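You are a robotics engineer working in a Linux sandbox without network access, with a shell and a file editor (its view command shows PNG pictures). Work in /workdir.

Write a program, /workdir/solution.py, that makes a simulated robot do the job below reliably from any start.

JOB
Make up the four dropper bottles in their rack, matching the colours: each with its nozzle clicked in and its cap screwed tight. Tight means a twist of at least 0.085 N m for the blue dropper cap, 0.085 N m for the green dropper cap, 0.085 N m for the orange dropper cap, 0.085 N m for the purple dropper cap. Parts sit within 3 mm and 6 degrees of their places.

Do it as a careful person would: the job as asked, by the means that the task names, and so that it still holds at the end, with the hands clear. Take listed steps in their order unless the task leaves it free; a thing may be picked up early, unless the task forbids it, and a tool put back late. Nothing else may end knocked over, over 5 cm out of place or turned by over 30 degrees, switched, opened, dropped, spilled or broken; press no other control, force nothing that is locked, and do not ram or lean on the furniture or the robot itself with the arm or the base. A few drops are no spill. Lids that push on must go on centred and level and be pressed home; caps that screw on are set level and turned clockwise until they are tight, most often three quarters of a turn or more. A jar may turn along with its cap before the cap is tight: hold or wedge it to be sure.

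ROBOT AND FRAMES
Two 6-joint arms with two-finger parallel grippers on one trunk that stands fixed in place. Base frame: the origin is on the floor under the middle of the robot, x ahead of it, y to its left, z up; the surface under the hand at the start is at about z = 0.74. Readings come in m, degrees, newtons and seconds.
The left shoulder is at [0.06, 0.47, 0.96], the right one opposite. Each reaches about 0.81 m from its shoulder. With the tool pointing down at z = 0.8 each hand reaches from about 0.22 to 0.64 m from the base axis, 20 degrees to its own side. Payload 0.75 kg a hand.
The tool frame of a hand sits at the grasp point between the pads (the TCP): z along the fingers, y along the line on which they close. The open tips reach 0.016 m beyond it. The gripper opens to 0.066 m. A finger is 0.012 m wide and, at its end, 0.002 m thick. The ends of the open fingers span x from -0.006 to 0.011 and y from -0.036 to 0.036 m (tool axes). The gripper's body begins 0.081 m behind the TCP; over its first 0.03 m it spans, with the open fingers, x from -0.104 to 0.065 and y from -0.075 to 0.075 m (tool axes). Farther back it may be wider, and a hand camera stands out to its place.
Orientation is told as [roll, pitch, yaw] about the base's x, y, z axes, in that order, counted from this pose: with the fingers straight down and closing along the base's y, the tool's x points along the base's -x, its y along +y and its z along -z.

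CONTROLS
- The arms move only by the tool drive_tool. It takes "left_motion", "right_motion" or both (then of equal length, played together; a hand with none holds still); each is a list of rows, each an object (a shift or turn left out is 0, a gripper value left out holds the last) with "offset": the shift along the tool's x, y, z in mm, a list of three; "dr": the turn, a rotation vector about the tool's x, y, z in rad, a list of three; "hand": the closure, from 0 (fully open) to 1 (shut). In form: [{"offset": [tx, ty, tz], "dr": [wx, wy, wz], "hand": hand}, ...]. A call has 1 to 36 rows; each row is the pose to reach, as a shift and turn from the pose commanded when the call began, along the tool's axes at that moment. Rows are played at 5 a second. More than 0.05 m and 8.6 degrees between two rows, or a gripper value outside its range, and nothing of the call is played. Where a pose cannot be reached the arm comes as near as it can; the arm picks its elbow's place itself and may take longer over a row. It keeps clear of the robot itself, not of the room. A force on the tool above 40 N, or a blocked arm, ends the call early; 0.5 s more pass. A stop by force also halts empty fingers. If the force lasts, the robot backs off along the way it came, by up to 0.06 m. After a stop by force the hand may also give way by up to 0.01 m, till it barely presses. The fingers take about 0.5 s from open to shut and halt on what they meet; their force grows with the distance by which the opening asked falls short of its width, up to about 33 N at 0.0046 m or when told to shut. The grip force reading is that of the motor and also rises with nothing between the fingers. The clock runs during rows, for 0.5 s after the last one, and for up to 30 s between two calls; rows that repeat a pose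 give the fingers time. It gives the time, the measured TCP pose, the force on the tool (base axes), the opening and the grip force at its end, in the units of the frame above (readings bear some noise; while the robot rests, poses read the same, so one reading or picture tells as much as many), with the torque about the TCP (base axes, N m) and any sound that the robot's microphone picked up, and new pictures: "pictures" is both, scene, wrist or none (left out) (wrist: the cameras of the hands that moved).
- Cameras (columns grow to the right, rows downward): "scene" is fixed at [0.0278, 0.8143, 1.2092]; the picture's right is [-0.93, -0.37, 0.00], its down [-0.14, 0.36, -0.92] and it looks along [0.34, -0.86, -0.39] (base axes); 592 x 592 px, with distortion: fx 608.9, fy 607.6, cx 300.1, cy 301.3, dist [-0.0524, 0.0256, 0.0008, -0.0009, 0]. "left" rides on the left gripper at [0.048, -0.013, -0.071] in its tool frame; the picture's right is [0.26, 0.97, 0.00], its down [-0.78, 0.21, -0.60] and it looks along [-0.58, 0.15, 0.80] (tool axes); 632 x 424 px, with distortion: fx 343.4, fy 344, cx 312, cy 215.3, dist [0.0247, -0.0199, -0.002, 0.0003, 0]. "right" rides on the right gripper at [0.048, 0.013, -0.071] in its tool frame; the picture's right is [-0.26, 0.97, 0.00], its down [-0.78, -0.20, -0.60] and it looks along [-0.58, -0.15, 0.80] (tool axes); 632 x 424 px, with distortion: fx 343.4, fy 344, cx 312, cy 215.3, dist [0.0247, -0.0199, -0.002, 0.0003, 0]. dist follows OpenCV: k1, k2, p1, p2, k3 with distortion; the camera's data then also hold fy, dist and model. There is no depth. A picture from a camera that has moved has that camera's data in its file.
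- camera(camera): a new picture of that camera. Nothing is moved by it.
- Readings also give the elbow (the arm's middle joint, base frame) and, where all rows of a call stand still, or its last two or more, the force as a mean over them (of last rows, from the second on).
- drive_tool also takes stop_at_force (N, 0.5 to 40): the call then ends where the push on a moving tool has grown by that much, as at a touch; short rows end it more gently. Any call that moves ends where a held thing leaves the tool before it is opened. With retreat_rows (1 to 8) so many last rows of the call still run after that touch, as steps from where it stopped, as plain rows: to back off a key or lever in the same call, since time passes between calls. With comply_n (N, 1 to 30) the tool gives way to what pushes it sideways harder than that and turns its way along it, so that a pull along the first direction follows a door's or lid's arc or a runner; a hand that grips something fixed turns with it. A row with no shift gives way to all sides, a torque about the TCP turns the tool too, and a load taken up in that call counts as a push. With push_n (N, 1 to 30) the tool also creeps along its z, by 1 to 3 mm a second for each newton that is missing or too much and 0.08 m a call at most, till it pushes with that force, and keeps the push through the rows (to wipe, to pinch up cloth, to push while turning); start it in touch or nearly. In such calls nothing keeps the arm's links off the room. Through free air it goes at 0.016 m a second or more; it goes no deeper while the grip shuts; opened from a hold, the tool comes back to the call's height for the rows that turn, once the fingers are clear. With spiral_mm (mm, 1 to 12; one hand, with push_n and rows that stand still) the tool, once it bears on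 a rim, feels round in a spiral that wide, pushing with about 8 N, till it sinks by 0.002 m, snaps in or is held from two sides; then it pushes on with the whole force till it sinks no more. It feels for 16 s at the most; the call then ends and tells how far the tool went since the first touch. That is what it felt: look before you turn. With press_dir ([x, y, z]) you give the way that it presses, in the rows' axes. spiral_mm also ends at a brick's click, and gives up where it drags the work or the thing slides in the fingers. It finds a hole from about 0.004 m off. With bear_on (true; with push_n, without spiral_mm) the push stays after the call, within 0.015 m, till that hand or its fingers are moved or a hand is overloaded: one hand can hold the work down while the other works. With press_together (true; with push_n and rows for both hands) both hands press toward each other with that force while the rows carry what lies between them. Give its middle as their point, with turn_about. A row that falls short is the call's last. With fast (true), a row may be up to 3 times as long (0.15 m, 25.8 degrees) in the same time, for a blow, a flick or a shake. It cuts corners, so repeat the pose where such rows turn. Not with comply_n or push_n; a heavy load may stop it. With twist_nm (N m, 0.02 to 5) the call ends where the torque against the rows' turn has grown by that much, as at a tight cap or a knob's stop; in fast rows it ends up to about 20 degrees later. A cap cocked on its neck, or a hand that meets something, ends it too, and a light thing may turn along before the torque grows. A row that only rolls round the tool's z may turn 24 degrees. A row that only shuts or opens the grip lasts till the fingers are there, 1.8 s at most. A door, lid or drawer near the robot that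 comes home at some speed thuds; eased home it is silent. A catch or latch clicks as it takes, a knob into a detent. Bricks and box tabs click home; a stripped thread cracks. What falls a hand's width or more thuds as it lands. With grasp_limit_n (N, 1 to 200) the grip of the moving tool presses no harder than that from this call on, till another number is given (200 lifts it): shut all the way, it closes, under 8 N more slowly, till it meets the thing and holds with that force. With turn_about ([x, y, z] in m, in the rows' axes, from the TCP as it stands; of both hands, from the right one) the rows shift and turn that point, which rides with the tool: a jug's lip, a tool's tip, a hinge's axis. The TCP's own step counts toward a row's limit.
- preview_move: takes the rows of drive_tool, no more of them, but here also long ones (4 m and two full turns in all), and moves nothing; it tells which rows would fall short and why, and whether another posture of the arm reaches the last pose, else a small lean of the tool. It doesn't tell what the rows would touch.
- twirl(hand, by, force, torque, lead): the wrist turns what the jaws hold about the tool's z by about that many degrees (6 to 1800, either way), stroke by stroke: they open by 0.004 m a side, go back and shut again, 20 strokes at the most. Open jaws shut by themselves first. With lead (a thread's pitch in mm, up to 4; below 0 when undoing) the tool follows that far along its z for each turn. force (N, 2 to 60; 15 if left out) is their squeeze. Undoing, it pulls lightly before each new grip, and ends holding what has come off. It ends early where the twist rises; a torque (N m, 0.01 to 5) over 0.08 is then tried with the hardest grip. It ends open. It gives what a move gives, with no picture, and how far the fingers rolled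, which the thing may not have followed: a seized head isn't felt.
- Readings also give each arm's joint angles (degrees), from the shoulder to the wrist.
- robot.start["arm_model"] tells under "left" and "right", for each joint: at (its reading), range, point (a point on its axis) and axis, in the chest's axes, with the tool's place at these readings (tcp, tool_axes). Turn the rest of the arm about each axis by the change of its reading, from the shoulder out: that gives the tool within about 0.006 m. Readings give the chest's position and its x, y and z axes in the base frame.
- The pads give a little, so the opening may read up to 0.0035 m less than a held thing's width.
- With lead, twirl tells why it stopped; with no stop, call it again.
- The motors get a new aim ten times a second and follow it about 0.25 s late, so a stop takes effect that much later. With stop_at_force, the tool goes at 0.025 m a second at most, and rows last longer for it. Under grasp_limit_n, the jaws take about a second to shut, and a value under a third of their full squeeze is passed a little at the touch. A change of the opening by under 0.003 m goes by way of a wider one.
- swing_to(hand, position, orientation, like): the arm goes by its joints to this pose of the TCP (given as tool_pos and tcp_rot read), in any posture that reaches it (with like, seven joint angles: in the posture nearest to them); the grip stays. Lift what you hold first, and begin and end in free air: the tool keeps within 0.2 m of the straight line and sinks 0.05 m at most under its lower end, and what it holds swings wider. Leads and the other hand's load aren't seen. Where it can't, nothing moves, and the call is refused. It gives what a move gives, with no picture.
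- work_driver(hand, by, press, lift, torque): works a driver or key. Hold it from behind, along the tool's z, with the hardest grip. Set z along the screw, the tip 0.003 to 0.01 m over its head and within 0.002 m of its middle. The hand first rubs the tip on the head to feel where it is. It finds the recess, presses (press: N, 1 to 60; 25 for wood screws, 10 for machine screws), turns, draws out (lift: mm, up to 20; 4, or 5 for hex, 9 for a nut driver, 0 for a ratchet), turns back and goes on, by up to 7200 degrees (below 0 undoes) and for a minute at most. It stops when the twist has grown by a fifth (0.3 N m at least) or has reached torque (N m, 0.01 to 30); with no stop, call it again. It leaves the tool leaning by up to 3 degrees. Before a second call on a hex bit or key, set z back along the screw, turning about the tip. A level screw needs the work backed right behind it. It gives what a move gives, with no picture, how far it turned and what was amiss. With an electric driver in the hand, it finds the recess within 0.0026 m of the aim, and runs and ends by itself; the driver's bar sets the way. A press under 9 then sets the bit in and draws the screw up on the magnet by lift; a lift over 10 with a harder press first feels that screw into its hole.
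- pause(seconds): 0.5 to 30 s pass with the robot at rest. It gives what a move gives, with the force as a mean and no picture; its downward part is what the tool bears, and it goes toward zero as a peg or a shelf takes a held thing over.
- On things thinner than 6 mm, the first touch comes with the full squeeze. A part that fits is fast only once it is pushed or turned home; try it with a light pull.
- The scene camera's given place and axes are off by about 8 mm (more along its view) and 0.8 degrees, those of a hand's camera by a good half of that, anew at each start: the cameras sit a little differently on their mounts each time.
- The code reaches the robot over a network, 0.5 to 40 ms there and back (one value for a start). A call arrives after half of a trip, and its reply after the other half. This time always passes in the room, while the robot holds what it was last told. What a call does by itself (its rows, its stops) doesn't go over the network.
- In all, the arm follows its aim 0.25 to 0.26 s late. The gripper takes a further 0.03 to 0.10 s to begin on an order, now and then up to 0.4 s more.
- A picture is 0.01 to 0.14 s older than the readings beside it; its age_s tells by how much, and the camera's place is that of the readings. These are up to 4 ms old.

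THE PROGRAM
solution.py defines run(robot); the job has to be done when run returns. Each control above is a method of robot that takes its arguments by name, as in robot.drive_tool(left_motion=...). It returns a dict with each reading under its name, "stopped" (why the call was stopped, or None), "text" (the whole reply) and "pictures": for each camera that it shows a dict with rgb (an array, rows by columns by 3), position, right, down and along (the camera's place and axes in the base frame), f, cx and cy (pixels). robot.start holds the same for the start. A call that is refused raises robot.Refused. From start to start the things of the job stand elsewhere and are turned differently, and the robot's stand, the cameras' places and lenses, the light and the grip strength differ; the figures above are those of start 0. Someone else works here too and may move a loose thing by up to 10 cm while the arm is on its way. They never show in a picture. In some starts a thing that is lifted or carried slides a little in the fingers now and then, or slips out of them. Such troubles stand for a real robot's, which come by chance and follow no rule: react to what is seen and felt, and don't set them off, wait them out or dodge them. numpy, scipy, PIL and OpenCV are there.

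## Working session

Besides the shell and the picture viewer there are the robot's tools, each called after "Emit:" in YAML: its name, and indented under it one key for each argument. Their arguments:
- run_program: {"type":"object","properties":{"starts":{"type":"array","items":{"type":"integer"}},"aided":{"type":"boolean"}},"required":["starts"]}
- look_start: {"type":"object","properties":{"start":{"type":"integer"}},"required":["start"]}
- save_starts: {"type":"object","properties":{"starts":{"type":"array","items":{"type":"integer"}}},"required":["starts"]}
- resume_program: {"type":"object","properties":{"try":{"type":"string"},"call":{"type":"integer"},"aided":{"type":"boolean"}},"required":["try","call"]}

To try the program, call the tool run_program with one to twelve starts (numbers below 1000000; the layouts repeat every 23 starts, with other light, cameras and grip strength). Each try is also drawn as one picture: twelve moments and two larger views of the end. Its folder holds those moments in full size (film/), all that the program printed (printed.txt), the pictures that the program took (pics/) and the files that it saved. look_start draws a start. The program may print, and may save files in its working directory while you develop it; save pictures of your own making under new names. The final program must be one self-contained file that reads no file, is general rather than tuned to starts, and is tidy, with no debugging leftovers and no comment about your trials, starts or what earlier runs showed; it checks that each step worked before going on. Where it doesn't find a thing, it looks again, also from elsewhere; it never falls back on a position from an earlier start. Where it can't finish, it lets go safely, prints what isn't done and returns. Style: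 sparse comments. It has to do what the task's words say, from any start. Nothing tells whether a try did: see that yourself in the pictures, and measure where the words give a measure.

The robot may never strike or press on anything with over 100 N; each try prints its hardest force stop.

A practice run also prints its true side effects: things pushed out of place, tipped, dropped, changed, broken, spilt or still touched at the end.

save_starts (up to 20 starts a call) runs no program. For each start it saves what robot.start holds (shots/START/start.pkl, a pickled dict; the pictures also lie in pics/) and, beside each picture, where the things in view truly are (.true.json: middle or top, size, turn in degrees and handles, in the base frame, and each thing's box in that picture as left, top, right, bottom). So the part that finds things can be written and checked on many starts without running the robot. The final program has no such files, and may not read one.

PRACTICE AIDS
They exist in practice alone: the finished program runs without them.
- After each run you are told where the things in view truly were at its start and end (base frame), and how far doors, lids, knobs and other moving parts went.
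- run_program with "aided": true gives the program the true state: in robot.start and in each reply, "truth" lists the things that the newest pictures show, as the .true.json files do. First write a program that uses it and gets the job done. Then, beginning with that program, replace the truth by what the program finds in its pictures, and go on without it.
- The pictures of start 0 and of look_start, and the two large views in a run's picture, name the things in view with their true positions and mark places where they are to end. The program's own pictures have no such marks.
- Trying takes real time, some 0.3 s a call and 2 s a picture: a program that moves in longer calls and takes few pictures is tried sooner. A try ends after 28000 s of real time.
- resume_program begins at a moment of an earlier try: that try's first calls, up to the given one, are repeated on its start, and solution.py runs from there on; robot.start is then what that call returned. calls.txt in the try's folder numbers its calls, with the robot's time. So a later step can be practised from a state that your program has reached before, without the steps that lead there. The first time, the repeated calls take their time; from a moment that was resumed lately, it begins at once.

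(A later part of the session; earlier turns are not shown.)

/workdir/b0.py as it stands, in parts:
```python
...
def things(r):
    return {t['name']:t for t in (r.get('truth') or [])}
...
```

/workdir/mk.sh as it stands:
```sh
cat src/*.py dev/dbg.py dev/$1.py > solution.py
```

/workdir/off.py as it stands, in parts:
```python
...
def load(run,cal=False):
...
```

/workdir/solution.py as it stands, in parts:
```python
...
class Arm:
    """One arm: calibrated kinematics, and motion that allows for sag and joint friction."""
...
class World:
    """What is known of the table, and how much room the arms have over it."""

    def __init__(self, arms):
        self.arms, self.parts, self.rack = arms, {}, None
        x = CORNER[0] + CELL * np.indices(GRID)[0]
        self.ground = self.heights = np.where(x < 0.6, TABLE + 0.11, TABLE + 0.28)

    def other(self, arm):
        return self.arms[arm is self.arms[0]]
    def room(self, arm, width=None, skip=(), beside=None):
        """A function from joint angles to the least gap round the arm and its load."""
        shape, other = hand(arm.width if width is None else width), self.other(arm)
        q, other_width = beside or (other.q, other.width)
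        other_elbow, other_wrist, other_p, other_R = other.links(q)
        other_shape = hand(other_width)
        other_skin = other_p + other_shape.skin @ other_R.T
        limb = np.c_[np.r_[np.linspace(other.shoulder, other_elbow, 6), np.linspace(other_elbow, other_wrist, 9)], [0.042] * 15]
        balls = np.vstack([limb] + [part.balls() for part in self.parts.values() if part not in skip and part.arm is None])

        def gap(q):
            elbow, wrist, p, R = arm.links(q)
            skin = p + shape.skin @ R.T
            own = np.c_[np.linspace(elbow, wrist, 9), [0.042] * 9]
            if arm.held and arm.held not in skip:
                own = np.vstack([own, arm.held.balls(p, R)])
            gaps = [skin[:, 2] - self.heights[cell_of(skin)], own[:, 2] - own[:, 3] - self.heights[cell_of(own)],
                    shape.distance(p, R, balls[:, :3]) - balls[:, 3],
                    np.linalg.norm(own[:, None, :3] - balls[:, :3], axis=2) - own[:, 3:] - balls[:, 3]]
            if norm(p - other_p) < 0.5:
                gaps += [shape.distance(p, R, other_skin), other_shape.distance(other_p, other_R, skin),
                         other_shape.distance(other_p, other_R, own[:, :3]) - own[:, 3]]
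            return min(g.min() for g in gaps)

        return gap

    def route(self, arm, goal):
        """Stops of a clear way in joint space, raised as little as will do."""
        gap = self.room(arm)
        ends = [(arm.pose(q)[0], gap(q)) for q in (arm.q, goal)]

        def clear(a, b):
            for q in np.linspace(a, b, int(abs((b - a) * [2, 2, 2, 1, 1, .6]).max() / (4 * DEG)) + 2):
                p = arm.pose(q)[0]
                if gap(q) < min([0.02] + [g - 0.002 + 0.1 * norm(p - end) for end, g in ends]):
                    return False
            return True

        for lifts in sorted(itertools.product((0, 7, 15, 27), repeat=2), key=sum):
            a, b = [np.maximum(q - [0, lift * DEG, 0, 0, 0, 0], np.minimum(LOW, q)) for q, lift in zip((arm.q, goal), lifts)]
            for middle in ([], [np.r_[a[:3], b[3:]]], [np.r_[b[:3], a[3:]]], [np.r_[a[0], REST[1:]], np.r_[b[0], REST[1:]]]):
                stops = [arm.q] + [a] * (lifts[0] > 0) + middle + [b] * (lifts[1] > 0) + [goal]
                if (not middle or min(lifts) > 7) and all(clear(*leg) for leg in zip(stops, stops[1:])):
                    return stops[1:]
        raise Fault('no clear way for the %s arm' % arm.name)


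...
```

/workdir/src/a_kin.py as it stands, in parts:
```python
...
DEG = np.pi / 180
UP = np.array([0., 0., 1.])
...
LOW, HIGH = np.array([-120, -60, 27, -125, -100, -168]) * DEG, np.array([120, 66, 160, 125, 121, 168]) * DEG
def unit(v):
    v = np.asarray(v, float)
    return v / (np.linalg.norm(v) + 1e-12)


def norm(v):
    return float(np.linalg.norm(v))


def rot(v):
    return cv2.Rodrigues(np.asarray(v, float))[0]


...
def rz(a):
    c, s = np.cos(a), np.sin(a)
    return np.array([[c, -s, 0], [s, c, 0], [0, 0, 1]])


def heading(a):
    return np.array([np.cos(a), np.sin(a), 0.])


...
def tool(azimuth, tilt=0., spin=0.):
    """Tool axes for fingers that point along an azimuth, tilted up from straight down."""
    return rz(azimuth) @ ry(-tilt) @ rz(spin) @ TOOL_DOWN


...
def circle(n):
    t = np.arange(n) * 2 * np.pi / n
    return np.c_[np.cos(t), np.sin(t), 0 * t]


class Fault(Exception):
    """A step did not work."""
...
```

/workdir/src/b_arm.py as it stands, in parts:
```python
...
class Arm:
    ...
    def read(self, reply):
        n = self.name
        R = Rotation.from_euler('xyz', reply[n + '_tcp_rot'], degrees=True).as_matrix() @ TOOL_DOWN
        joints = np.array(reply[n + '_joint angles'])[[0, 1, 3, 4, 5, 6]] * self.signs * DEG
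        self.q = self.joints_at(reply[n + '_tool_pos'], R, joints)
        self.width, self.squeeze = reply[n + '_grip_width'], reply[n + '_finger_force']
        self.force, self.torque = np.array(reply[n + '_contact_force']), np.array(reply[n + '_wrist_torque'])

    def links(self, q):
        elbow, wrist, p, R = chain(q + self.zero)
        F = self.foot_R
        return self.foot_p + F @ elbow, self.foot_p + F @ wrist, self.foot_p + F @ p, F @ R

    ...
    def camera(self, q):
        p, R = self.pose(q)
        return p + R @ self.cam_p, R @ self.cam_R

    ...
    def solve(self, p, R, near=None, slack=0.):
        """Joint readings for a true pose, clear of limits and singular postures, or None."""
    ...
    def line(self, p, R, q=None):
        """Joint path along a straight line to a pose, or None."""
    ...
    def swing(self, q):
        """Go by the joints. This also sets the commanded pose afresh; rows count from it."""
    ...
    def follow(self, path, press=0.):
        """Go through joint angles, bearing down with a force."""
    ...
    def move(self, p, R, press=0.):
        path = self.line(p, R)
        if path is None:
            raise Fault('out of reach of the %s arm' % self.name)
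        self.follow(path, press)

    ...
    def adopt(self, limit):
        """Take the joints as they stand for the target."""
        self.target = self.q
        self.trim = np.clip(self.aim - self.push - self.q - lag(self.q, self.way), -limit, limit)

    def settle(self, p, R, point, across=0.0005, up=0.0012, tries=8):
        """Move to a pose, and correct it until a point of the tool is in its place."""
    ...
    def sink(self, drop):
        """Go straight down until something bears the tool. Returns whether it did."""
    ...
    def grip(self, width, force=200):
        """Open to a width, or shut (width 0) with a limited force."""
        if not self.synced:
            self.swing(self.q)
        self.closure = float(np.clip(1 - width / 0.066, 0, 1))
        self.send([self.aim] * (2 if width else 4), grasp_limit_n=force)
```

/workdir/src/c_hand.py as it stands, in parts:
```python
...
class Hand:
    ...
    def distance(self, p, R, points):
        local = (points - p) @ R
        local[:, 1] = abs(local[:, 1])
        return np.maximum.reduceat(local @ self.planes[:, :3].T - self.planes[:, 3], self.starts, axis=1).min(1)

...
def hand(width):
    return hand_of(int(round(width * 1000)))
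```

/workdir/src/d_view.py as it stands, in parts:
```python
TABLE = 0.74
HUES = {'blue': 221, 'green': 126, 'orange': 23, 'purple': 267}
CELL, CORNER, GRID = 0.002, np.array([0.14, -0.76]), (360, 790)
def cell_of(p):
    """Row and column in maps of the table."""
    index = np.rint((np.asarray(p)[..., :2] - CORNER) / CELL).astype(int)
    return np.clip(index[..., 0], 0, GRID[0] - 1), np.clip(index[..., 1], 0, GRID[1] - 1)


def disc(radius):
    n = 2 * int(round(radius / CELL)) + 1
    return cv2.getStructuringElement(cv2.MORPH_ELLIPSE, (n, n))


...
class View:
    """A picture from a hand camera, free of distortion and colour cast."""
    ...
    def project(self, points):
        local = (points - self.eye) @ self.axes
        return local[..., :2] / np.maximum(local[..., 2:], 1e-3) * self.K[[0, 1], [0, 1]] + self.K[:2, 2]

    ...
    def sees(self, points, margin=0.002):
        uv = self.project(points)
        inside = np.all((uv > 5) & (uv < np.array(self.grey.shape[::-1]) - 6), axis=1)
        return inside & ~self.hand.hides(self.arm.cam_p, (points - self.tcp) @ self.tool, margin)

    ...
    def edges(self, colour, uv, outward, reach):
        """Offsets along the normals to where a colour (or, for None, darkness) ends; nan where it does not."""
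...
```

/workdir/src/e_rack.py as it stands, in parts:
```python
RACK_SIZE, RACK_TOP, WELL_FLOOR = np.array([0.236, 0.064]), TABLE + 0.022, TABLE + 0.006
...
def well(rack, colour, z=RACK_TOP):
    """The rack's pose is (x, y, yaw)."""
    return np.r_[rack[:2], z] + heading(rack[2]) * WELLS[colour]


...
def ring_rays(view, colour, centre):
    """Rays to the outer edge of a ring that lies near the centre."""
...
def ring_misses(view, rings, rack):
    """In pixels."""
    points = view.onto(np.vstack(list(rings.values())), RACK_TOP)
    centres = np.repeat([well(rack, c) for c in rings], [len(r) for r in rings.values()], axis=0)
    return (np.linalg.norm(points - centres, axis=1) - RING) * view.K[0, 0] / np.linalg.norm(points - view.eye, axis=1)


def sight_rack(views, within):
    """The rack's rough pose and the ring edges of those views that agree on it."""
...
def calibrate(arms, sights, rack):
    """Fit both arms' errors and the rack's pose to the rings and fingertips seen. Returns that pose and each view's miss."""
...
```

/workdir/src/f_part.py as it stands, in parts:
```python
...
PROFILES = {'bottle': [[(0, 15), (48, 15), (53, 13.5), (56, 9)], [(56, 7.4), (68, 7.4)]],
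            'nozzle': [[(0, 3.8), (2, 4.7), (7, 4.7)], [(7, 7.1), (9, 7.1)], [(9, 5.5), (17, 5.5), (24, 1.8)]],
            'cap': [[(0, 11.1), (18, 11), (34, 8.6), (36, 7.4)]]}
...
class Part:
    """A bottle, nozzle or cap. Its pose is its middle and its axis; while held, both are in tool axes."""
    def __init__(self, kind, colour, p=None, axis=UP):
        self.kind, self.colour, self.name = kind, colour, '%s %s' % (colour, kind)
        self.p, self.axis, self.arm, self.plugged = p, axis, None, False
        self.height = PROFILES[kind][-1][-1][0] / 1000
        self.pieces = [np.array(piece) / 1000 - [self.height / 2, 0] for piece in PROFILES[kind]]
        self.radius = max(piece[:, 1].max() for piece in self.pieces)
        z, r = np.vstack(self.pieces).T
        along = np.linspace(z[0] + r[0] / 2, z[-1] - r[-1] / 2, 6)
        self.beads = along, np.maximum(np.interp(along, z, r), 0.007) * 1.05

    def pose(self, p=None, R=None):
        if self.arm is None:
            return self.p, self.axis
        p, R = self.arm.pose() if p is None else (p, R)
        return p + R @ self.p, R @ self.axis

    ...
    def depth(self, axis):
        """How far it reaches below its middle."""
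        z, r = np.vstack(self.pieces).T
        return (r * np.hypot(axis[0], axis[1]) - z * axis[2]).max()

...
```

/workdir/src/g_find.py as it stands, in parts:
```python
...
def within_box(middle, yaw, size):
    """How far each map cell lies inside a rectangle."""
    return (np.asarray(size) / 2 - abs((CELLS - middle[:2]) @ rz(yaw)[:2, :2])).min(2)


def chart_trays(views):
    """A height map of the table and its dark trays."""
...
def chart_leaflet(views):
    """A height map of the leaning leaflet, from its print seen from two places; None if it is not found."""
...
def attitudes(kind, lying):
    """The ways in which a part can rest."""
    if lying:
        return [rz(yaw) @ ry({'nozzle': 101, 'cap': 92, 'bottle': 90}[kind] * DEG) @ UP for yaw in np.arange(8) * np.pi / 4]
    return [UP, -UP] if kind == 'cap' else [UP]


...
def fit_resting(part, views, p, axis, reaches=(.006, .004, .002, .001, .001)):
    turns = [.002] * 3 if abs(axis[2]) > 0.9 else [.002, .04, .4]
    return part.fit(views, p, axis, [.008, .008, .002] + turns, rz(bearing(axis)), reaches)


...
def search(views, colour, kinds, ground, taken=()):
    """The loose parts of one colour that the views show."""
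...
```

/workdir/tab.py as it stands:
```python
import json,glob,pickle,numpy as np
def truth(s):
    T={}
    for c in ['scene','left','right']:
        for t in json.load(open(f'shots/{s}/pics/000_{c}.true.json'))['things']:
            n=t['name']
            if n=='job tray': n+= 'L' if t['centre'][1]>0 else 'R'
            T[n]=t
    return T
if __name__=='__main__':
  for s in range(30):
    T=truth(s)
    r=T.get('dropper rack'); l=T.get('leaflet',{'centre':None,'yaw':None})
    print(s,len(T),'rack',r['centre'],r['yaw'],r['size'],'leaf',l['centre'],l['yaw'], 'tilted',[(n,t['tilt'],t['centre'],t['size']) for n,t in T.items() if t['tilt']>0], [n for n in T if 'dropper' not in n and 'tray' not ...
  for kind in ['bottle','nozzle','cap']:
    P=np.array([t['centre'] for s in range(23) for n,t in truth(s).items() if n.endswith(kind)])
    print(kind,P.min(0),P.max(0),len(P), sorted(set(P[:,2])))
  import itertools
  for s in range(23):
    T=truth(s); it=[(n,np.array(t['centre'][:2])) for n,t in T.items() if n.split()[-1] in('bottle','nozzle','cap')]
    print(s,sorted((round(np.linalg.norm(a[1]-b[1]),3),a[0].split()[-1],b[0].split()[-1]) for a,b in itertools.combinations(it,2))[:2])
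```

```bash
cd /workdir; cat > src/h_world.py <<'E'


class World:
    """What is known of the table, and how much room the arms have over it."""

    def __init__(self, arms):
        self.arms, self.rack = arms, None
        self.parts = {(kind, colour): Part(kind, colour) for kind in PROFILES for colour in HUES}
        self.ground = self.heights = np.where(CELLS[..., 0] < 0.6, TABLE + 0.11, TABLE + 0.28)

    def other(self, arm):
        return self.arms[arm is self.arms[0]]

    def standing(self):
        return [part for part in self.parts.values() if part.p is not None and part.arm is None]

    def set_rack(self, rack):
        self.rack = rack
        self.heights = np.where(within_box(rack, rack[2], RACK_SIZE) > -0.002, RACK_TOP, self.ground)

    def floor(self, p):
        return self.heights[cell_of(p + 0.012 * circle(8))].min()

    def free_spots(self, part):
        """Flat places among the things on the table, with room around them."""
        others = np.array([other.p[:2] for other in self.standing() if other is not part] + [self.rack[:2]])
        known = np.vstack([others, CELLS[(self.heights > TABLE) & (self.heights < RACK_TOP + 0.01)][::20]])
        hull, heights = cv2.convexHull(np.float32(known)), np.float32(self.heights)
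        uneven = cv2.dilate(heights, disc(0.03)) - cv2.erode(heights, disc(0.03))
        return [np.r_[p, self.heights[cell_of(p)]] for p in CELLS[60:230:10, 150:610:10].reshape(-1, 2)
                if uneven[cell_of(p)] < 0.001 and heights[cell_of(p)] < TRAY_RIM and cv2.pointPolygonTest(hull, tuple(p), True) > -0.01
                and np.linalg.norm(others - p, axis=1).min() > 0.06]

    def room(self, arm, width=None, skip=(), beside=None):
        """A function from joint angles to the least gap round the arm and its load."""
        shape, other = hand(arm.width if width is None else width), self.other(arm)
        q, other_width = beside or (other.q, other.width)
        other_elbow, other_wrist, other_p, other_R = other.links(q)
        other_shape = hand(other_width)
        other_skin = other_p + other_shape.skin @ other_R.T
        limb = np.c_[np.r_[np.linspace(other.shoulder, other_elbow, 6), np.linspace(other_elbow, other_wrist, 9)], [0.042] * 15]
        balls = np.vstack([limb] + [part.balls() for part in self.standing() if part not in skip])
        tips, limb_steps = 0.006 * (shape.skin[:, 2] > 0.01), np.linspace(0, 1, 9)[:, None]

        def gap(q):
            elbow, wrist, p, R = arm.links(q)
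            skin = p + shape.skin @ R.T
            own = np.c_[elbow + (wrist - elbow) * limb_steps, [0.042] * 9]
            if arm.held and arm.held not in skip:
                own = np.vstack([own, arm.held.balls(p, R)])
            gaps = [skin[:, 2] + tips - self.heights[cell_of(skin)], own[:, 2] - own[:, 3] - self.heights[cell_of(own)],
                    shape.distance(p, R, balls[:, :3]) - balls[:, 3],
                    np.linalg.norm(own[:, None, :3] - balls[:, :3], axis=2) - own[:, 3:] - balls[:, 3]]
            if norm(p - other_p) < 0.5:
                gaps += [shape.distance(p, R, other_skin), other_shape.distance(other_p, other_R, skin),
                         other_shape.distance(other_p, other_R, own[:, :3]) - own[:, 3]]
            return min(g.min() for g in gaps)

        return gap

    def route(self, arm, goal):
        """Stops of a clear way in joint space, raised as little as will do."""
        gap = self.room(arm)
        ends = [(arm.pose(q)[0], gap(q)) for q in (arm.q, goal)]

        @functools.lru_cache(None)
        def clear(a, b):
            for q in np.linspace(a, b, int(abs(np.subtract(b, a) * [2, 2, 2, 1, 1, .6]).max() / (4 * DEG)) + 2):
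                p = arm.pose(q)[0]
                if gap(q) < min([0.025] + [g - 0.002 + 0.15 * norm(p - end) for end, g in ends]):
                    return False
            return True

        for lifts in sorted(itertools.product((0, 7, 15, 27), repeat=2), key=sum):
            a, b = [np.maximum(q - [0, lift * DEG, 0, 0, 0, 0], np.minimum(LOW, q)) for q, lift in zip((arm.q, goal), lifts)]
            for middle in ([], [np.r_[a[:3], b[3:]]], [np.r_[b[:3], a[3:]]], [np.r_[a[0], arm.rest[1:]], np.r_[b[0], arm.rest[1:]]]):
                stops = [tuple(q) for q in [arm.q] + [a] * (lifts[0] > 0) + middle + [b] * (lifts[1] > 0) + [goal]]
                if (not middle or min(lifts) > 7) and all(clear(*leg) for leg in zip(stops, stops[1:])):
                    return np.array(stops[1:])
        raise Fault('no clear way for the %s arm' % arm.name)
E
cat > src/i_plan.py <<'E'


OPENING = {'bottle': 0.048, 'nozzle': 0.028, 'cap': 0.038}
PADS, BACK, LIFT = np.array([0, 0, 0.01]), 0.045, 0.05
# Angles between the fingers and the part's axis, for a part that stands upright, lies or stands upside down.
LEANS = {1: (0, 12, 24, 35, 45, -20, -35), 0: (-42, -48, -55, 48, 55, 62), -1: (128, 135, -135, -142)}


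def attitude(axis):
    return int(round(axis[2] * 0.8))


def basis(z, y):
    y = unit(y - z * (y @ z))
    return np.c_[np.cross(y, z), y, z]


def in_hand(part, lean, upright):
    """The part's middle and axis in the axes of a tool that holds it."""
    s, c = np.sin(lean * DEG), np.cos(lean * DEG)
    axis = np.array([-s, 0, -c])
    height = {'bottle': 0.038, 'cap': 0.0125, 'nozzle': 0.0107 + 0.006 * (abs(s) + abs(c)) if upright else 0.014}[part.kind]
    offset = 0.0035 * np.sign(s) * (part.kind == 'nozzle' and not upright)
    return PADS + axis * (part.height / 2 - height) + offset * np.array([-c, 0, s]), axis


def holding(local, pose, jaws):
    """The tool pose that puts a held part at a pose, with the jaws closing along the given line."""
    R = basis(pose[1], jaws) @ basis(local[1], np.array([0., 1, 0])).T
    return pose[0] - R @ local[0], R


class Planner:
    """Finds how to bring a part to its place, setting it down on the way if need be."""

    def __init__(self, world, part):
        self.world, self.part = world, part
        skip = [other for other in world.parts.values() if other is part or other.colour == part.colour and other.done]
        self.gaps = {arm: world.room(arm, OPENING[part.kind], skip, (world.other(arm).rest, 0.066)) for arm in world.arms}

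    def stance(self, arm, local, pose):
        """The cost and joint angles of the best way to hold the part at a pose, or None."""
        facing, lying, options = heading(arm.facing(pose[0])), attitude(pose[1]) == 0, []
        square = unit(np.cross(pose[1], UP if lying else facing))
        for turn in (0, 180) if lying else range(-180, 180, 15):
            p, R = holding(local, pose, rot(pose[1] * turn * DEG) @ square)
            q = arm.solve(p, R) if R[2, 2] < -0.3 else None
            if q is not None:
                strain = 4 * abs(R[:, 2] @ np.cross(UP, facing)) + 0.1 * abs(q[5]) + 3 * max(0, 0.7 - q[2]) + 2 * max(0, 0.5 - abs(q[4]))
                options.append((strain, p, R, q))
        best = None
        for strain, p, R, q in sorted(options, key=lambda option: option[0]):
            if best and best[0] < strain:
                break
            gap = self.gaps[arm](q)
            if gap > 0.003:
                near = [arm.solve(p + way, R, q) for way in (-BACK * R[:, 2], LIFT * UP)]
                if all(n is not None and self.gaps[arm](n) > 0.006 for n in near):
                    cost = strain + 12 * max(0, 1 - gap / 0.012) ** 2
                    best = (cost, q) if not best or cost < best[0] else best
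        return best

    def plan(self, goal):
        """The first carry on the way to a goal: arm, in-hand pose, joint angles to pick up, and pose to set down."""
        part, poses = self.part, [(self.part.p, self.part.axis), goal]

        @functools.lru_cache(None)
        def stance(arm, lean, upright, i):
            return self.stance(arm, in_hand(part, lean, upright), poses[i])

        def carries(i, j):
            stands = attitude(poses[i][1])
            for arm, lean in itertools.product(self.world.arms, LEANS[stands]):
                first = stance(arm, lean, stands == 1, i)
                second = first and stance(arm, lean, stands == 1, j)
                if second:
                    cost = 2 + first[0] + second[0] + (lean < 0 < stands) + abs(lean) / 25 * (stands == 1)
                    yield cost + 3 * norm(poses[i][0] - poses[j][0]), (arm, in_hand(part, lean, stands == 1), first[1], poses[j])

        reached, spots = [(0., 0, None)], None
        for _ in range(4):
            ways = [(cost + more, first or carry) for cost, i, first in reached if attitude(poses[i][1]) == 1 for more, carry in carries(i, 1)]
            if ways:
                return min(ways, key=lambda way: way[0])[1]
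            spots = spots or self.spots(goal[0])
            stands = attitude(poses[reached[0][1]][1])
            axes = attitudes(part.kind, True) if stands == -1 else [UP]
            start, after = len(poses), []
            poses += [(spot + UP * part.depth(axis), axis) for spot in spots for axis in axes]
            for j in range(start, len(poses)):
                ways = [(cost + more, j, first or carry) for cost, i, first in reached for more, carry in carries(i, j)]
                after += [min(ways, key=lambda way: way[0])] if ways else []
            reached = sorted(after, key=lambda way: way[0])[:20]
            if not reached:
                break
        raise Fault('no way to handle the ' + part.name)

    def spots(self, goal):
        """A spread of free places, near the part and between the arms."""
        free, chosen = self.world.free_spots(self.part), []
        for wish, count in ((self.part.p, 6), (np.array([0.34, 0, TABLE]), 14), (goal, 17)):
            for spot in sorted(free, key=lambda spot: norm(spot - wish)):
                if len(chosen) < count and all(norm(spot - other) > 0.045 for other in chosen):
                    chosen.append(spot)
        return chosen
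E
python - <<'E'
s=open('src/f_part.py').read()
s=s.replace("self.p, self.axis, self.arm, self.plugged = p, axis, None, False","self.p, self.axis, self.arm, self.plugged, self.done = p, axis, None, False, False")
open('src/f_part.py','w').write(s)
E
cat > t24.py <<'E'
from off import *
from tab import truth
import time,sys
def tpose(t):
    y=t['yaw']*DEG; k=t['tilt']*DEG
    return np.array(t['centre']),np.array([np.sin(k)*np.cos(y),np.sin(k)*np.sin(y),np.cos(k)])
def world_of(s):
    T=truth(s); W=World([L,Rr]); r=T['dropper rack']; rack=np.r_[r['centre'][:2],r['yaw']*DEG]; G=np.full(GRID,TABLE)
    for k in('job trayL','job trayR'):
        if k in T:
            i=within_box(np.array(T[k]['centre']),T[k]['yaw']*DEG,T[k]['size'][:2]); G[i>-.002]=TRAY_RIM; G[i>.008]=TRAY_FLOOR
            if k[-1]=='R': G[(i>0)&(abs((CELLS-T[k]['centre'][:2])@heading(T[k]['yaw']*DEG+np.pi/2)[:2]-.047)<.019)]=TRAY_STRIP
    l=T.get('leaflet')
    if l:
        loc=(CELLS-l['centre'][:2])@rz(l['yaw']*DEG)[:2,:2]; G=np.where(abs(loc[...,0])<.225,np.maximum(G,np.minimum(TABLE+(loc[...,1]+.103)*1.5,1.01)),G)
    W.ground=G; W.set_rack(rack)
    for (k,c),P in W.parts.items():
        t=T.get('%s dropper %s'%(c,k))
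        if t: P.p,P.axis=tpose(t)
    return W
Z={'bottle':.78,'nozzle':.819,'cap':.821}
if __name__=='__main__':
  L.q,Rr.q=L.rest,Rr.rest
  for s in map(int,sys.argv[1:]) if sys.argv[1:] else range(23):
    W=world_of(s); out=''; t0=time.time()
    for (k,c),P in W.parts.items():
        goal=(well(W.rack,c,Z[k]),UP); out+=' '
        if P.p is None: out+='?'
        else:
          for n in range(5):
            try: arm,loc,q,to=Planner(W,P).plan(goal)
            except Fault: out+='FAIL(%s %s)'%(P.name,P.p); break
            out+='%s%.0f'%(arm.name[0],np.arctan2(-loc[1][0],-loc[1][2])/DEG); P.p,P.axis=to
            if to is goal: break
        P.p,P.axis=goal; P.done=True
    print(s,'%.0fs'%(time.time()-t0),out,flush=True)
E
python t24.py
```

```text
0 1s  l0 l0 l12 r24 l12 l0 r12 r12 r-35 r24 r12 r12
1 1s  l0 l0 l0 l12 r45 r35 r24 r24 r35 l12 l24 r24
2 2s  l12 l24 l24 l24 r0l24 r45 r12 r0 r0l24 r35 r12 r0
3 5s  l0 l12 l24 l0r45 r12l0 r0l12 r45 r45 r0l12 ? l24 r12r45
4 2s  l0 l0 l12 l-20 l35 l12 l24 r24 r0l0 l0 r24 r24
5 1s  l12 l12 l0 l0 r35 r24 r12 r12 l35 r35 r12 r0
6 1s  r24 r0 l45 r12 r0 r0 r0 FAIL(purple nozzle [ 0.57 -0.29  0.75]) r0 r0 r0 r0
7 1s  l0 l0 l12 l12 r24 r24 l12 l12 r24 l45 r24 r24
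8 3s  l0 l0 l0 l12 r12l0 FAIL(green nozzle [ 0.41 -0.31  0.75]) l12 l12 r0l0 r24l0 r24 l12
9 2s  l0 l0 l0 l0 l12 r12 l0 l12 r12 l0 r24 r0l0
10 2s  l0 l12 l24 l0r24 r24 r24 l24 r24 r24 r24 r24 r24
11 1s  l0 l0 l0 l12 l12 FAIL(green nozzle [ 0.42 -0.04  0.75]) l0 l12 l0 l0 r24 r12
12 3s  l0 l0 l0 l0 l0 l12 l24 l0 r0l0 r35l0 l0 r0l0
13 3s  l0 l0 l0 l0 l0 r24l0 l0 l0 r0l0 r0l0 l12 l12
14 2s  l0 l0 l0 l0 r24 r35 r45 r12l0 r24 l0 l35 l12
15 1s  l24 l12 l0 l0 r12 l45 r12 r12 r12 r24 r12 r0
16 1s  l0 l0 l12 l35 r24 r35 l35 r45 l24 r24 l12 r45
17 5s  l0 l0 l12 l-20 FAIL(blue nozzle [0.57 0.01 0.75]) l0 r24 r12 r135l48l0 r45l0 r24 r24
18 2s  l0 l0 l0 l0 l35 l12 r24 l12 r0l0 l0 r24 r12
19 1s  l12 l0 l0 l0 r0 r12 r24 r35 r0 r12 r24 r35
20 4s  l0r24 r24 l24 l12 r35 FAIL(green nozzle [ 0.49 -0.15  0.75]) r12 r0 r135l48r24 l45 l24 r0
21 2s  l24 l12 r12 l12r0 FAIL(blue nozzle [ 0.55 -0.39  0.75]) r12 r0 r0 r-20 r12 r0 r0
22 1s  l0 l0 l12 l24 r24 r12 r0 r0 r24 r12 r0 l24
```

```bash
cd /workdir; git init -q 2>/dev/null; cat > src/j_job.py <<'E'


# Inward azimuth, radius, height, tilt and spin of the tool.
SURVEY = [(-15, .22, 1.08, -12, -10), (25, .22, 1.10, -12, 10), (55, .30, 1.10, -12, 25), (72, .45, 1.08, -8, 60),
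          (42, .46, 1.02, 5, 10), (12, .42, 1.02, 5, 30), (-12, .42, 1.02, 0, -35)]
SIGHT = unit([-0.25, 0, 1])


class Scout:
    """Moves the arms through free air and finds things."""

    def __init__(self, robot):
        self.robot = robot
        self.arms = [Arm(self, 'left'), Arm(self, 'right')]
        self.world = World(self.arms)
        self.sounds = ''

    def call(self, control, **arguments):
        reply = getattr(self.robot, control)(**arguments)
        if 'left_tool_pos' in reply:
            for arm in self.arms:
                arm.read(reply)
        self.sounds += str(reply.get('heard') or '')
        return reply

    def look(self, arm):
        return View(arm, self.call('camera', camera=arm.name)['pictures'][arm.name])

    def travel(self, arm, goal):
        for stop in self.world.route(arm, goal):
            start = arm.q
            for q in np.linspace(start, stop, int(abs(stop - start)[:5].max() / (50 * DEG)) + 2)[1:]:
                arm.swing(q)

    def park(self, arm):
        if abs(arm.q - arm.rest).max() > 3 * DEG:
            self.travel(arm, arm.rest)

    def free_hand(self, arm, width=0.066):
        """Make one empty hand ready, with the other out of its way."""
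        self.park(self.world.other(arm))
        if abs(arm.width - width) > 0.002:
            arm.grip(width)

    def sweep(self, arm, shift=0):
        self.free_hand(arm)
        views = []
        for azimuth, radius, z, tilt, spin in SURVEY:
            azimuth = -arm.side * (azimuth + shift) * DEG
            q = arm.solve(np.r_[arm.shoulder[:2], z] + heading(azimuth) * radius, tool(azimuth, tilt * DEG, arm.side * spin * DEG))
            if q is not None and self.world.room(arm)(q) > 0.02:
                self.travel(arm, q)
                views.append(self.look(arm))
        return views

    def orbit(self, arm, target, count, distances=(.23, .32)):
        """Views of a place, in postures as unlike as can be."""
        self.free_hand(arm)
        gap, poses = self.world.room(arm), []
        for turn, tilt, spin, distance in itertools.product((-50, -25, 0, 25, 50), (-15, 10, 25, 42), range(-150, 151, 50), distances):
            R = tool(arm.facing(target) + turn * DEG, tilt * DEG, spin * DEG)
            q = arm.solve(target - R @ (arm.cam_p + unit(SIGHT - [0, 6 * arm.cam_p[1], 0]) * distance), R)
            if q is not None and gap(q) > 0.025 and unit(target - arm.camera(q)[0])[2] < -0.68:
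                poses.append(q)
        chosen, views = [arm.q], []
        while len(chosen) <= min(count, len(poses)):
            chosen.append(max(poses, key=lambda q: min(norm((q - c) * [3, 2, 1.5, 1, 1, .5]) for c in chosen)))
        chosen.pop(0)
        while chosen:
            self.travel(arm, chosen.pop(int(np.argmin([norm(q - arm.q) for q in chosen]))))
            views.append(self.look(arm))
        return views

    def nearer(self, p):
        return min(self.arms, key=lambda arm: norm(p - arm.shoulder))

    def survey(self):
        world, views = self.world, []
        for arm in sorted(self.arms, key=lambda arm: -abs(arm.pose()[0][1])):
            self.park(arm)
        for shift in (0, 14, -12):
            views += self.sweep(self.arms[0], shift) + self.sweep(self.arms[1], shift)
            rack, _ = sight_rack(views, 0.06)
            if rack is not None:
                break
        else:
            raise Fault('the rack was not found')
        for arm in self.arms[::-1]:
            views += self.orbit(arm, np.r_[rack[:2], RACK_TOP], 9)
        rack, sights = sight_rack(views, 0.07)
        rack, self.rms = calibrate(self.arms, sights, rack)
        for view in views:
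            view.place()
        leaflet = chart_leaflet(views)
        world.ground = np.maximum(chart_trays(views), TABLE if leaflet is None else leaflet)
        world.set_rack(rack)
        self.spot(views, list(world.parts.values()))

    def spot(self, views, parts):
        """Search pictures for parts. Returns those still missing."""
        for colour in HUES:
            wanted = {part.kind: part for part in parts if part.colour == colour}
            taken = [part.p for part in self.world.standing() if part not in parts]
            for found in search(views, colour, list(wanted), self.world.heights, taken) if wanted else []:
                part = wanted[found.kind]
                part.p, part.axis, part.lost = found.p, found.axis, False
        return [part for part in parts if part.lost]

    def find(self, part):
        """Look for a part round its last place, then all over the table."""
        last, part.p = part.p, None
        if last is not None:
            if not self.spot(self.orbit(self.nearer(last), np.r_[last[:2], TABLE], 3, (.3, .36)), [part]):
                return
        for x, y in sorted(itertools.product((0.33, 0.55), (-0.45, -0.22, 0, 0.22, 0.45)), key=lambda p: norm(p - (p if last is None else last[:2]))):
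            place = np.array([x, y, TABLE])
            if not self.spot(self.orbit(self.nearer(place), place, 3, (.3, .36)), [part]):
                return
        raise Fault('the %s was not found' % part.name)
E
cat > src/k_work.py <<'E'


# Height of each part's middle when it is home, and of the rim that its base has to pass.
HOME = {'bottle': WELL_FLOOR + 0.034, 'nozzle': WELL_FLOOR + 0.073, 'cap': WELL_FLOOR + 0.075}
SQUEEZE = {'bottle': 20, 'nozzle': 28, 'cap': 20}
GIRTH = {'bottle': (0.025, 0.033), 'nozzle': (0.007, 0.016), 'cap': (0.0165, 0.024)}


class Job(Scout):
    def place_of(self, part):
        return well(self.world.rack, part.colour, HOME[part.kind]), UP

    def check_grip(self, arm, part):
        if not GIRTH[part.kind][0] < arm.width < GIRTH[part.kind][1]:
            raise Fault('the %s is not in the fingers' % part.name)

    def pick(self, arm, part, local, q):
        """Pick a part up. Returns False if it turns out to lie elsewhere."""
        self.free_hand(arm, OPENING[part.kind])
        p, R = arm.pose(q)
        self.travel(arm, arm.solve(p - BACK * R[:, 2], R, q))
        view, before = self.look(arm), (part.p, part.axis)
        p, axis, score = fit_resting(part, [view], *before, (.008, .005, .003, .001, .001))
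        self.note('hover', part, p, axis, score, view)
        if score < 0.55:
            part.lost = True
            self.spot([view], [part])
            return False
        part.p, part.axis = p, axis
        if norm(p - before[0]) > 0.01 or axis @ before[1] < np.cos(12 * DEG):
            return False
        p, R = holding(local, (p, axis), R[:, 1] if attitude(axis) else np.cross(axis, np.cross(R[:, 1] * [1, 1, 0], axis * [1, 1, 0])))
        arm.settle(p - 0.014 * R[:, 2], R, PADS, 0.0015, 0.002, 4)
        arm.move(p - 0.002 * R[:, 2], R)
        arm.settle(p, R, PADS, 0.0009, 0.001, 6)
        arm.grip(0, SQUEEZE[part.kind])
        p, R = arm.pose()
        part.p, part.axis, part.arm, arm.held = (part.p - p) @ R * [1, 0, 1], unit(part.axis @ R * [1, 0, 1]), arm, part
        self.note('gripped', part, part.p, part.axis, 0, None)
        self.check_grip(arm, part)
        arm.shift(LIFT * UP)
        return True

    def weigh_up(self, arm, view):
        """Measure how the held part sits in the fingers."""
        part = arm.held
        self.check_grip(arm, part)
        p, axis, score = part.fit([view], *part.pose(view.tcp, view.tool), [.003, .0005, .003, .04, .12, .04], view.tool)
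        self.note('held', part, p, axis, score, view)
        if score < 0.45:
            raise Fault('the %s has slipped in the fingers' % part.name)
        part.p, part.axis = (p - view.tcp) @ view.tool, axis @ view.tool

    def above(self, arm, pose, height):
        """The tool pose that holds the part over a pose."""
        return holding((arm.held.p, arm.held.axis), (pose[0] + height * UP, pose[1]), arm.pose(arm.target)[1][:, 1])

    def bring(self, arm, pose, height):
        part = arm.held
        stance = Planner(self.world, part).stance(arm, (part.p, part.axis), pose)
        if stance is None:
            raise Fault('no room to put down the ' + part.name)
        p, R = arm.pose(stance[1])
        self.travel(arm, arm.solve(p + height * UP, R, stance[1], 4 * DEG))

    def let_go(self, arm):
        part = arm.held
        part.p, part.axis = part.pose()
        part.arm = arm.held = None
        arm.adopt(0)
        arm.follow([arm.target])
        arm.grip(OPENING[part.kind])
        arm.shift(-BACK * arm.pose()[1][:, 2])

    def set_down(self, arm, pose):
        part = arm.held
        self.bring(arm, pose, 0.04)
        self.weigh_up(arm, self.look(arm))
        arm.settle(*self.above(arm, pose, 0.005), part.p, 0.003, 0.002, 4)
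        arm.sink(0.009)
        self.let_go(arm)
        part.p, part.axis = np.r_[part.p[:2], pose[0][2]], pose[1]

    def sight_well(self, view, colour):
        """Measure the rack afresh; returns the middle of a well's rim."""
        rack = self.world.rack
        for _ in range(2):
            rings = {c: ring_rays(view, c, well(rack, c)) for c in HUES}
            if sum(map(len, rings.values())) < 20:
                raise Fault('the rack is not where it was')
            fit = least_squares(lambda x: np.r_[ring_misses(view, rings, rack + x * 0.01), x * [1, 1, 0.5]], np.zeros(3), loss='soft_l1', f_scale=0.5)
            rack = rack + fit.x * 0.01
        self.note('rack', None, rack, fit.fun, [len(r) for r in rings.values()], view)
        self.world.set_rack(rack)
        return well(rack, colour)

    def sight_home(self, view, part):
        """Measure a part that stands in the rack."""
        p, axis, score = part.fit([view], part.p * [1, 1, 0] + UP * HOME[part.kind], UP, [.005, .005, .002, .01, .01, .01])
        self.note('home', part, p, axis, score, view)
        if score < 0.45:
            raise Fault('the %s is not where it was' % part.name)
        part.p = p
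        return p

    def wiggle(self, arm, radius, press):
        p, R = arm.pose(arm.target)
        for r in (radius / 2, radius):
            arm.follow([arm.solve(p + r * way, R, arm.q, 4 * DEG) for way in circle(8)] + [arm.solve(p, R, arm.q, 4 * DEG)], press)
            if arm.pose()[0][2] < p[2] - 0.003:
                break

    def lower_into(self, arm, home, rim, deepest):
        """Lower the held part from over a rim; returns how far above its home it came to rest."""
        part = arm.held
        base = part.p - part.axis * part.height / 2
        arm.settle(*self.above(arm, (home, UP), rim + 0.004), base)
        arm.sink(rim + 0.004 - deepest)
        left = part.pose()[0][2] - home[2]
        self.note('sunk', part, *part.pose(), left, None)
        return left

    def seat_bottle(self, arm, part):
        self.bring(arm, self.place_of(part), 0.04)
        view = self.look(arm)
        self.weigh_up(arm, view)
        home = np.r_[self.sight_well(view, part.colour)[:2], HOME['bottle']]
        if self.lower_into(arm, home, RACK_TOP - WELL_FLOOR, -0.004) > 0.006:
            arm.adopt(0)
            self.wiggle(arm, 0.003, 3)
            arm.adopt(0)
            arm.sink(0.02)
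            if part.pose()[0][2] > home[2] + 0.006:
                raise Fault('the %s does not go into its well' % part.name)
        self.let_go(arm)
        self.sight_home(self.look(arm), part)

    def seat_nozzle(self, arm, part):
        bottle = self.world.parts['bottle', part.colour]
        self.bring(arm, self.place_of(part), 0.04)
        view = self.look(arm)
        self.weigh_up(arm, view)
        home = self.sight_home(view, bottle) + UP * (HOME['nozzle'] - HOME['bottle'])
        self.sounds = ''
        self.lower_into(arm, home, 0.007, -0.002)
        for force in (4, 8, 12, 16, 20, 24):
            arm.adopt(0)
            if force == 8 and part.pose()[0][2] > home[2] + 0.005:
                self.wiggle(arm, 0.002, 4)
                arm.adopt(0)
            arm.follow([arm.target] * 2, force)
            self.note('press %d' % force, part, *part.pose(), part.pose()[0][2] - home[2], None)
            if 'snap' in self.sounds:
                break
        else:
            raise Fault('the %s does not click in' % part.name)
        self.let_go(arm)
        bottle.plugged = True
        self.sight_home(self.look(arm), part)

    def seat_cap(self, arm, part):
        nozzle = self.world.parts['nozzle', part.colour]
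        self.bring(arm, self.place_of(part), LIFT)
        view = self.look(arm)
        self.weigh_up(arm, view)
        home = self.sight_home(view, nozzle) + UP * (HOME['cap'] - HOME['nozzle'])
        self.sight_home(view, self.world.parts['bottle', part.colour])
        if self.lower_into(arm, home, 0.016, -0.002) > 0.007:
            arm.adopt(0)
            self.wiggle(arm, 0.003, 3)
            arm.adopt(0)
            arm.sink(0.016)
            if part.pose()[0][2] > home[2] + 0.007:
                raise Fault('the %s does not go onto the neck' % part.name)
        self.let_go(arm)
        self.sight_home(self.look(arm), part)

    def fetch(self, part):
        """One carry of a part, to its place or to somewhere on the way."""
        if part.lost:
            self.find(part)
        home = self.place_of(part)
        arm, local, q, pose = Planner(self.world, part).plan(home)
        if self.pick(arm, part, local, q):
            if pose is home:
                getattr(self, 'seat_' + part.kind)(arm, part)
                part.done = True
            else:
                self.set_down(arm, pose)

    def note(self, *what):
        pass
E
python - <<'E'
s=open('src/f_part.py').read()
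s=s.replace("self.p, self.axis, self.arm, self.plugged, self.done = p, axis, None, False, False","self.p, self.axis, self.arm = p, axis, None\n        self.lost, self.plugged, self.done = True, False, False")
open('src/f_part.py','w').write(s)
E
cat > dev/dbg.py <<'E'


import pickle, time, traceback
np.set_printoptions(precision=1,suppress=True,linewidth=200)
OUT=open('out.txt','w')
def P(*a): print(*a,file=OUT,flush=True)
def overlay(v,part,p,axis,size=240):
    c=v.project(p); half=(part.height*0.7+0.012)*v.K[0,0]/max(.03,(p-v.eye)@v.axes[:,2]); k=size/2/half
    im=cv2.warpAffine(v.rgb[...,::-1].copy(),np.array([[k,0,size/2-k*c[0]],[0,k,size/2-k*c[1]]]),(size,size),flags=cv2.INTER_CUBIC)
    im=((im/255.)**.7*255).astype(np.uint8)
    for col,pts,uv,n in (part.label if part.kind=='bottle' else part.silhouette)(v,p,axis):
        s=v.sees(pts,0.0007); o=v.edges(col,uv,n,2)
        for u,nn,ss,oo in zip(uv,n,s,o):
            cv2.circle(im,tuple(int(x) for x in np.clip(((u-c)*k+size/2)*4,-9999,9999)),4,(0,255,255) if ss and abs(oo)<1 else (0,0,255) if ss else (255,255,0),-1,cv2.LINE_AA,2)
    return im
class DJob(Job):
    def __init__(s,robot):
        s.T={}; s.n=0; s.LOG=[]; s.PICS=[]; s.NOTES=[]; s.IMS=[]; s.truth(robot.start); s.r=robot.start; s.t0=time.time(); super().__init__(robot)
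    def truth(s,r):
        for t in r.get('truth') or []: s.T[t['name'].replace(' dropper','')]=t
    def call(s,what,**kw):
        pre=[(a.aim.copy(),a.q.copy(),a.way.copy(),a.target.copy(),a.trim.copy(),a.push.copy()) for a in s.arms]
        try: r=super().call(what,**kw)
        except Exception as e: P('   !!',s.n,what,repr(e)[:200]); raise
        s.n+=1; s.r=r; s.truth(r)
        s.LOG.append((what,kw,{k:v for k,v in r.items() if k not in('pictures','text','truth')},pre,[a.q.copy() for a in s.arms]))
        if r.get('stopped') or r.get('heard'): P('   !',s.n,what,r.get('stopped'),r.get('heard'))
        return r
    def look(s,arm):
        pic=s.call('camera',camera=arm.name)['pictures'][arm.name]; s.PICS.append((s.n,arm.name,pic,arm.q.copy(),arm.width,dict(s.T),arm.errors.copy()))
        v=View(arm,pic); v.n=s.n; v.rgb=cv2.undistort(np.asarray(pic['rgb']),v.K,np.asarray(pic['dist'],float)); return v
    def note(s,what,part,p,axis,score,view):
        s.NOTES.append((s.n,what,part and part.name,p,axis,score,dict(s.T)))
        if part is None: P(s.n,what,(p[:2]*1e3),'%.1f'%(p[2]/DEG),'rms %.2f'%np.sqrt(np.mean(axis**2)),score); return
        t=s.T.get(part.name); a=part.arm
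        d='' if not t or what=='gripped' else 'err %s t%d y%d'%((p-t['centre'])*1e3,t['tilt'],t['yaw'])
        loc=''
        if a: tp,R=a.pose(); lp,la=(p,axis) if what=='gripped' else ((p-tp)@R,axis@R); loc='%s loc %s lean %.0f/%.0f w %.1f F %.0f'%(a.name[0],lp*1e3,np.arctan2(-la[0],-la[2])/DEG,la[1]/DEG,a.width*1e3,a.force[2])
        P(s.n,what,part.name,'' if what=='gripped' else p*1e3,'%.2f'%score if view else '%.1f'%(score*1e3),d,loc)
        if view:
            im=overlay(view,part,p,axis); cv2.putText(im,'%d %s %.2f'%(s.n,what,score),(3,14),0,.5,(0,255,0),1); s.IMS.append(im)
    def save(s,name):
        W=s.world; pickle.dump(dict(start={k:s.robot.start[k] for k in s.robot.start if k!='truth'},arms=[{k:v for k,v in a.__dict__.items() if k not in('job','held')} for a in s.arms],
            parts={k:{x:y for x,y in p.__dict__.items() if x!='arm'} for k,p in W.parts.items()},ground=W.ground,rack=W.rack,n=s.n,T=s.T),open(name+'.pkl','wb')); P('saved',name,s.n)
    @classmethod
    def restore(cls,robot,file):
        S=pickle.load(open(file,'rb')); now=robot.start; robot.start=S['start']; s=cls(robot); s.n=S['n']; s.T=S['T']
        for a,d in zip(s.arms,S['arms']): a.__dict__.update(d); a.read(now)
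        for k,d in S['parts'].items(): s.world.parts[k].__dict__.update(d)
        s.world.ground=S['ground']; s.world.set_rack(S['rack']); return s
    def dump(s):
        pickle.dump(dict(start=s.robot.start,pics=s.PICS,log=s.LOG,T=s.T,notes=s.NOTES),open('data.pkl','wb')); pickle.dump(s.IMS,open('ims.pkl','wb')); P('calls %d pics %d clock %.0f real %.0f cpu %.0f'%(s.n,len(s.PICS),s.r['clock'],time.time()-s.t0,time.process_time()))
E
cat > dev/g1.py <<'E'
def run(robot):
    J=DJob(robot)
    try:
        J.survey(); J.save('survey')
        for part in J.world.parts.values():
            for k in range(5):
                if not part.done: J.fetch(part)
            J.save(part.name.replace(' ','_'))
    except Exception: P(traceback.format_exc())
    finally: J.dump()
E
sh mk.sh g1; python -c "import solution"; git add -A src dev >/dev/null; git -c user.name=a -c user.email=a@b commit -qm wip
```

```text
bash: git: command not found
bash: git: command not found
```

Emit:
run_program:
  starts: [4,22]
  aided: true

```text
start 4: the program crashed; ended at 200 s after 206 calls; force stops 0; side effects: drop bottle purple is still touched; drop bottle purple does not stay where it was left; picture: runs/020_start4/film.png
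truly, at the start (base frame, m): dropper rack middle [0.463, 0.049, 0.751], turned -90.0 degrees; blue dropper bottle middle [0.388, 0.194, 0.774], turned -1.0 degrees; green dropper bottle middle [0.545, 0.198, 0.774], turned 35.0 degrees; orange dropper bottle middle [0.446, 0.514, 0.774], turned 62.0 degrees; purple dropper bottle middle [0.307, 0.2, 0.774], turned -166.0 degrees; blue dropper nozzle middle [0.577, 0.024, 0.752], turned -136.0 degrees; blue dropper cap middle [0.462, -0.259, 0.762], turned 116.0 degrees; green dropper nozzle middle [0.34, -0.073, 0.752], turned 56.0 degrees; green dropper cap middle [0.365, 0.081, 0.758], turned 152.0 degrees; orange dropper nozzle middle [0.597, 0.103, 0.752], turned 156.0 degrees; orange dropper cap middle [0.448, -0.116, 0.758], turned -164.0 degrees; purple dropper nozzle middle [0.6, -0.073, 0.752], turned -139.0 degrees; purple dropper cap middle [0.568, -0.248, 0.762], turned -69.0 degrees; job tray middle [0.475, 0.347, 0.746], turned -90.0 degrees; job tray middle [0.485, -0.277, 0.748], turned -74.0 degrees
truly, at the end (base frame, m): dropper rack middle [0.463, 0.049, 0.751], turned -90.0 degrees; blue dropper bottle middle [0.465, 0.136, 0.78], turned -1.0 degrees; green dropper bottle middle [0.465, 0.078, 0.78], turned 19.0 degrees; orange dropper bottle middle [0.465, 0.02, 0.78], turned -7.0 degrees; purple dropper bottle middle [0.464, -0.039, 0.826], turned -5.0 degrees; blue dropper nozzle middle [0.577, 0.024, 0.752], turned -136.0 degrees; blue dropper cap middle [0.462, -0.259, 0.762], turned 116.0 degrees; green dropper nozzle middle [0.34, -0.073, 0.752], turned 56.0 degrees; green dropper cap middle [0.365, 0.081, 0.758], turned 152.0 degrees; orange dropper nozzle middle [0.597, 0.103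, 0.752], turned 156.0 degrees; orange dropper cap middle [0.448, -0.116, 0.758], turned -164.0 degrees; purple dropper nozzle middle [0.6, -0.073, 0.752], turned -139.0 degrees; purple dropper cap middle [0.568, -0.248, 0.762], turned -69.0 degrees; job tray middle [0.485, -0.277, 0.748], turned -74.0 degrees; leaflet middle [0.743, 0.065, 0.873], turned -89.0 degrees; job tray middle [0.475, 0.347, 0.746], turned -90.0 degrees
Traceback (most recent call last):
  File "solution.py", line 1401, in run
    finally: J.dump()
             ~~~~~~^^
  File "solution.py", line 1391, in dump
    pickle.dump(dict(start=s.robot.start,pics=s.PICS,log=s.LOG,T=s.T,notes=s.NOTES),open('data.pkl','wb')); pickle.dump(s.IMS,open('ims.pkl','wb')); P('calls %d pics %d clock %.0f real %.0f cpu %.0f'%(s.n,len(s.PICS),s.r['clock'],time.time()-s.t0,time.process_time()))
                                                                                                                                                                                                                         ~~~^^^^^^^^^
KeyError: 'clock'

start 22: the program crashed; ended at 113 s after 94 calls; force stops 0; side effects: drop bottle blue is still touched; picture: runs/020_start22/film.png
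truly, at the start (base frame, m): dropper rack middle [0.416, 0.002, 0.751], turned -85.0 degrees; blue dropper bottle middle [0.521, 0.164, 0.774], turned 134.0 degrees; green dropper bottle middle [0.292, 0.25, 0.774], turned -4.0 degrees; orange dropper bottle middle [0.382, 0.463, 0.774], turned -168.0 degrees; purple dropper bottle middle [0.375, 0.25, 0.778], turned 48.0 degrees; blue dropper nozzle middle [0.556, -0.038, 0.752], turned -133.0 degrees; blue dropper cap middle [0.428, -0.247, 0.762], turned 76.0 degrees; green dropper nozzle middle [0.55, -0.172, 0.752], turned 85.0 degrees; green dropper cap middle [0.593, -0.388, 0.758], turned -128.0 degrees; orange dropper nozzle middle [0.261, 0.014, 0.752], turned -170.0 degrees; orange dropper cap middle [0.327, 0.047, 0.758], turned -106.0 degrees; purple dropper nozzle middle [0.547, -0.351, 0.752], turned -76.0 degrees; purple dropper cap middle [0.526, 0.061, 0.758], turned 120.0 degrees; job tray middle [0.425, 0.297, 0.746], turned -90.0 degrees; job tray middle [0.417, -0.261, 0.748], turned -90.0 degrees; leaflet middle [0.692, 0.061, 0.873], turned -94.0 degrees
truly, at the end (base frame, m): dropper rack middle [0.416, 0.002, 0.751], turned -85.0 degrees; blue dropper bottle middle [0.407, 0.084, 0.815], turned 119.0 degrees; green dropper bottle middle [0.292, 0.25, 0.774], turned -4.0 degrees; orange dropper bottle middle [0.382, 0.463, 0.774], turned -168.0 degrees; purple dropper bottle middle [0.375, 0.25, 0.778], turned 48.0 degrees; blue dropper nozzle middle [0.556, -0.038, 0.752], turned -133.0 degrees; orange dropper nozzle middle [0.261, 0.014, 0.752], turned -170.0 degrees; orange dropper cap middle [0.327, 0.047, 0.758], turned -106.0 degrees; purple dropper cap middle [0.526, 0.061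, 0.758], turned 120.0 degrees; job tray middle [0.425, 0.297, 0.746], turned -90.0 degrees; leaflet middle [0.692, 0.061, 0.873], turned -94.0 degrees; job tray middle [0.417, -0.261, 0.748], turned -90.0 degrees
Traceback (most recent call last):
  File "solution.py", line 1401, in run
    finally: J.dump()
             ~~~~~~^^
  File "solution.py", line 1391, in dump
    pickle.dump(dict(start=s.robot.start,pics=s.PICS,log=s.LOG,T=s.T,notes=s.NOTES),open('data.pkl','wb')); pickle.dump(s.IMS,open('ims.pkl','wb')); P('calls %d pics %d clock %.0f real %.0f cpu %.0f'%(s.n,len(s.PICS),s.r['clock'],time.time()-s.t0,time.process_time()))
                                                                                                                                                                                                                         ~~~^^^^^^^^^
KeyError: 'clock'
```

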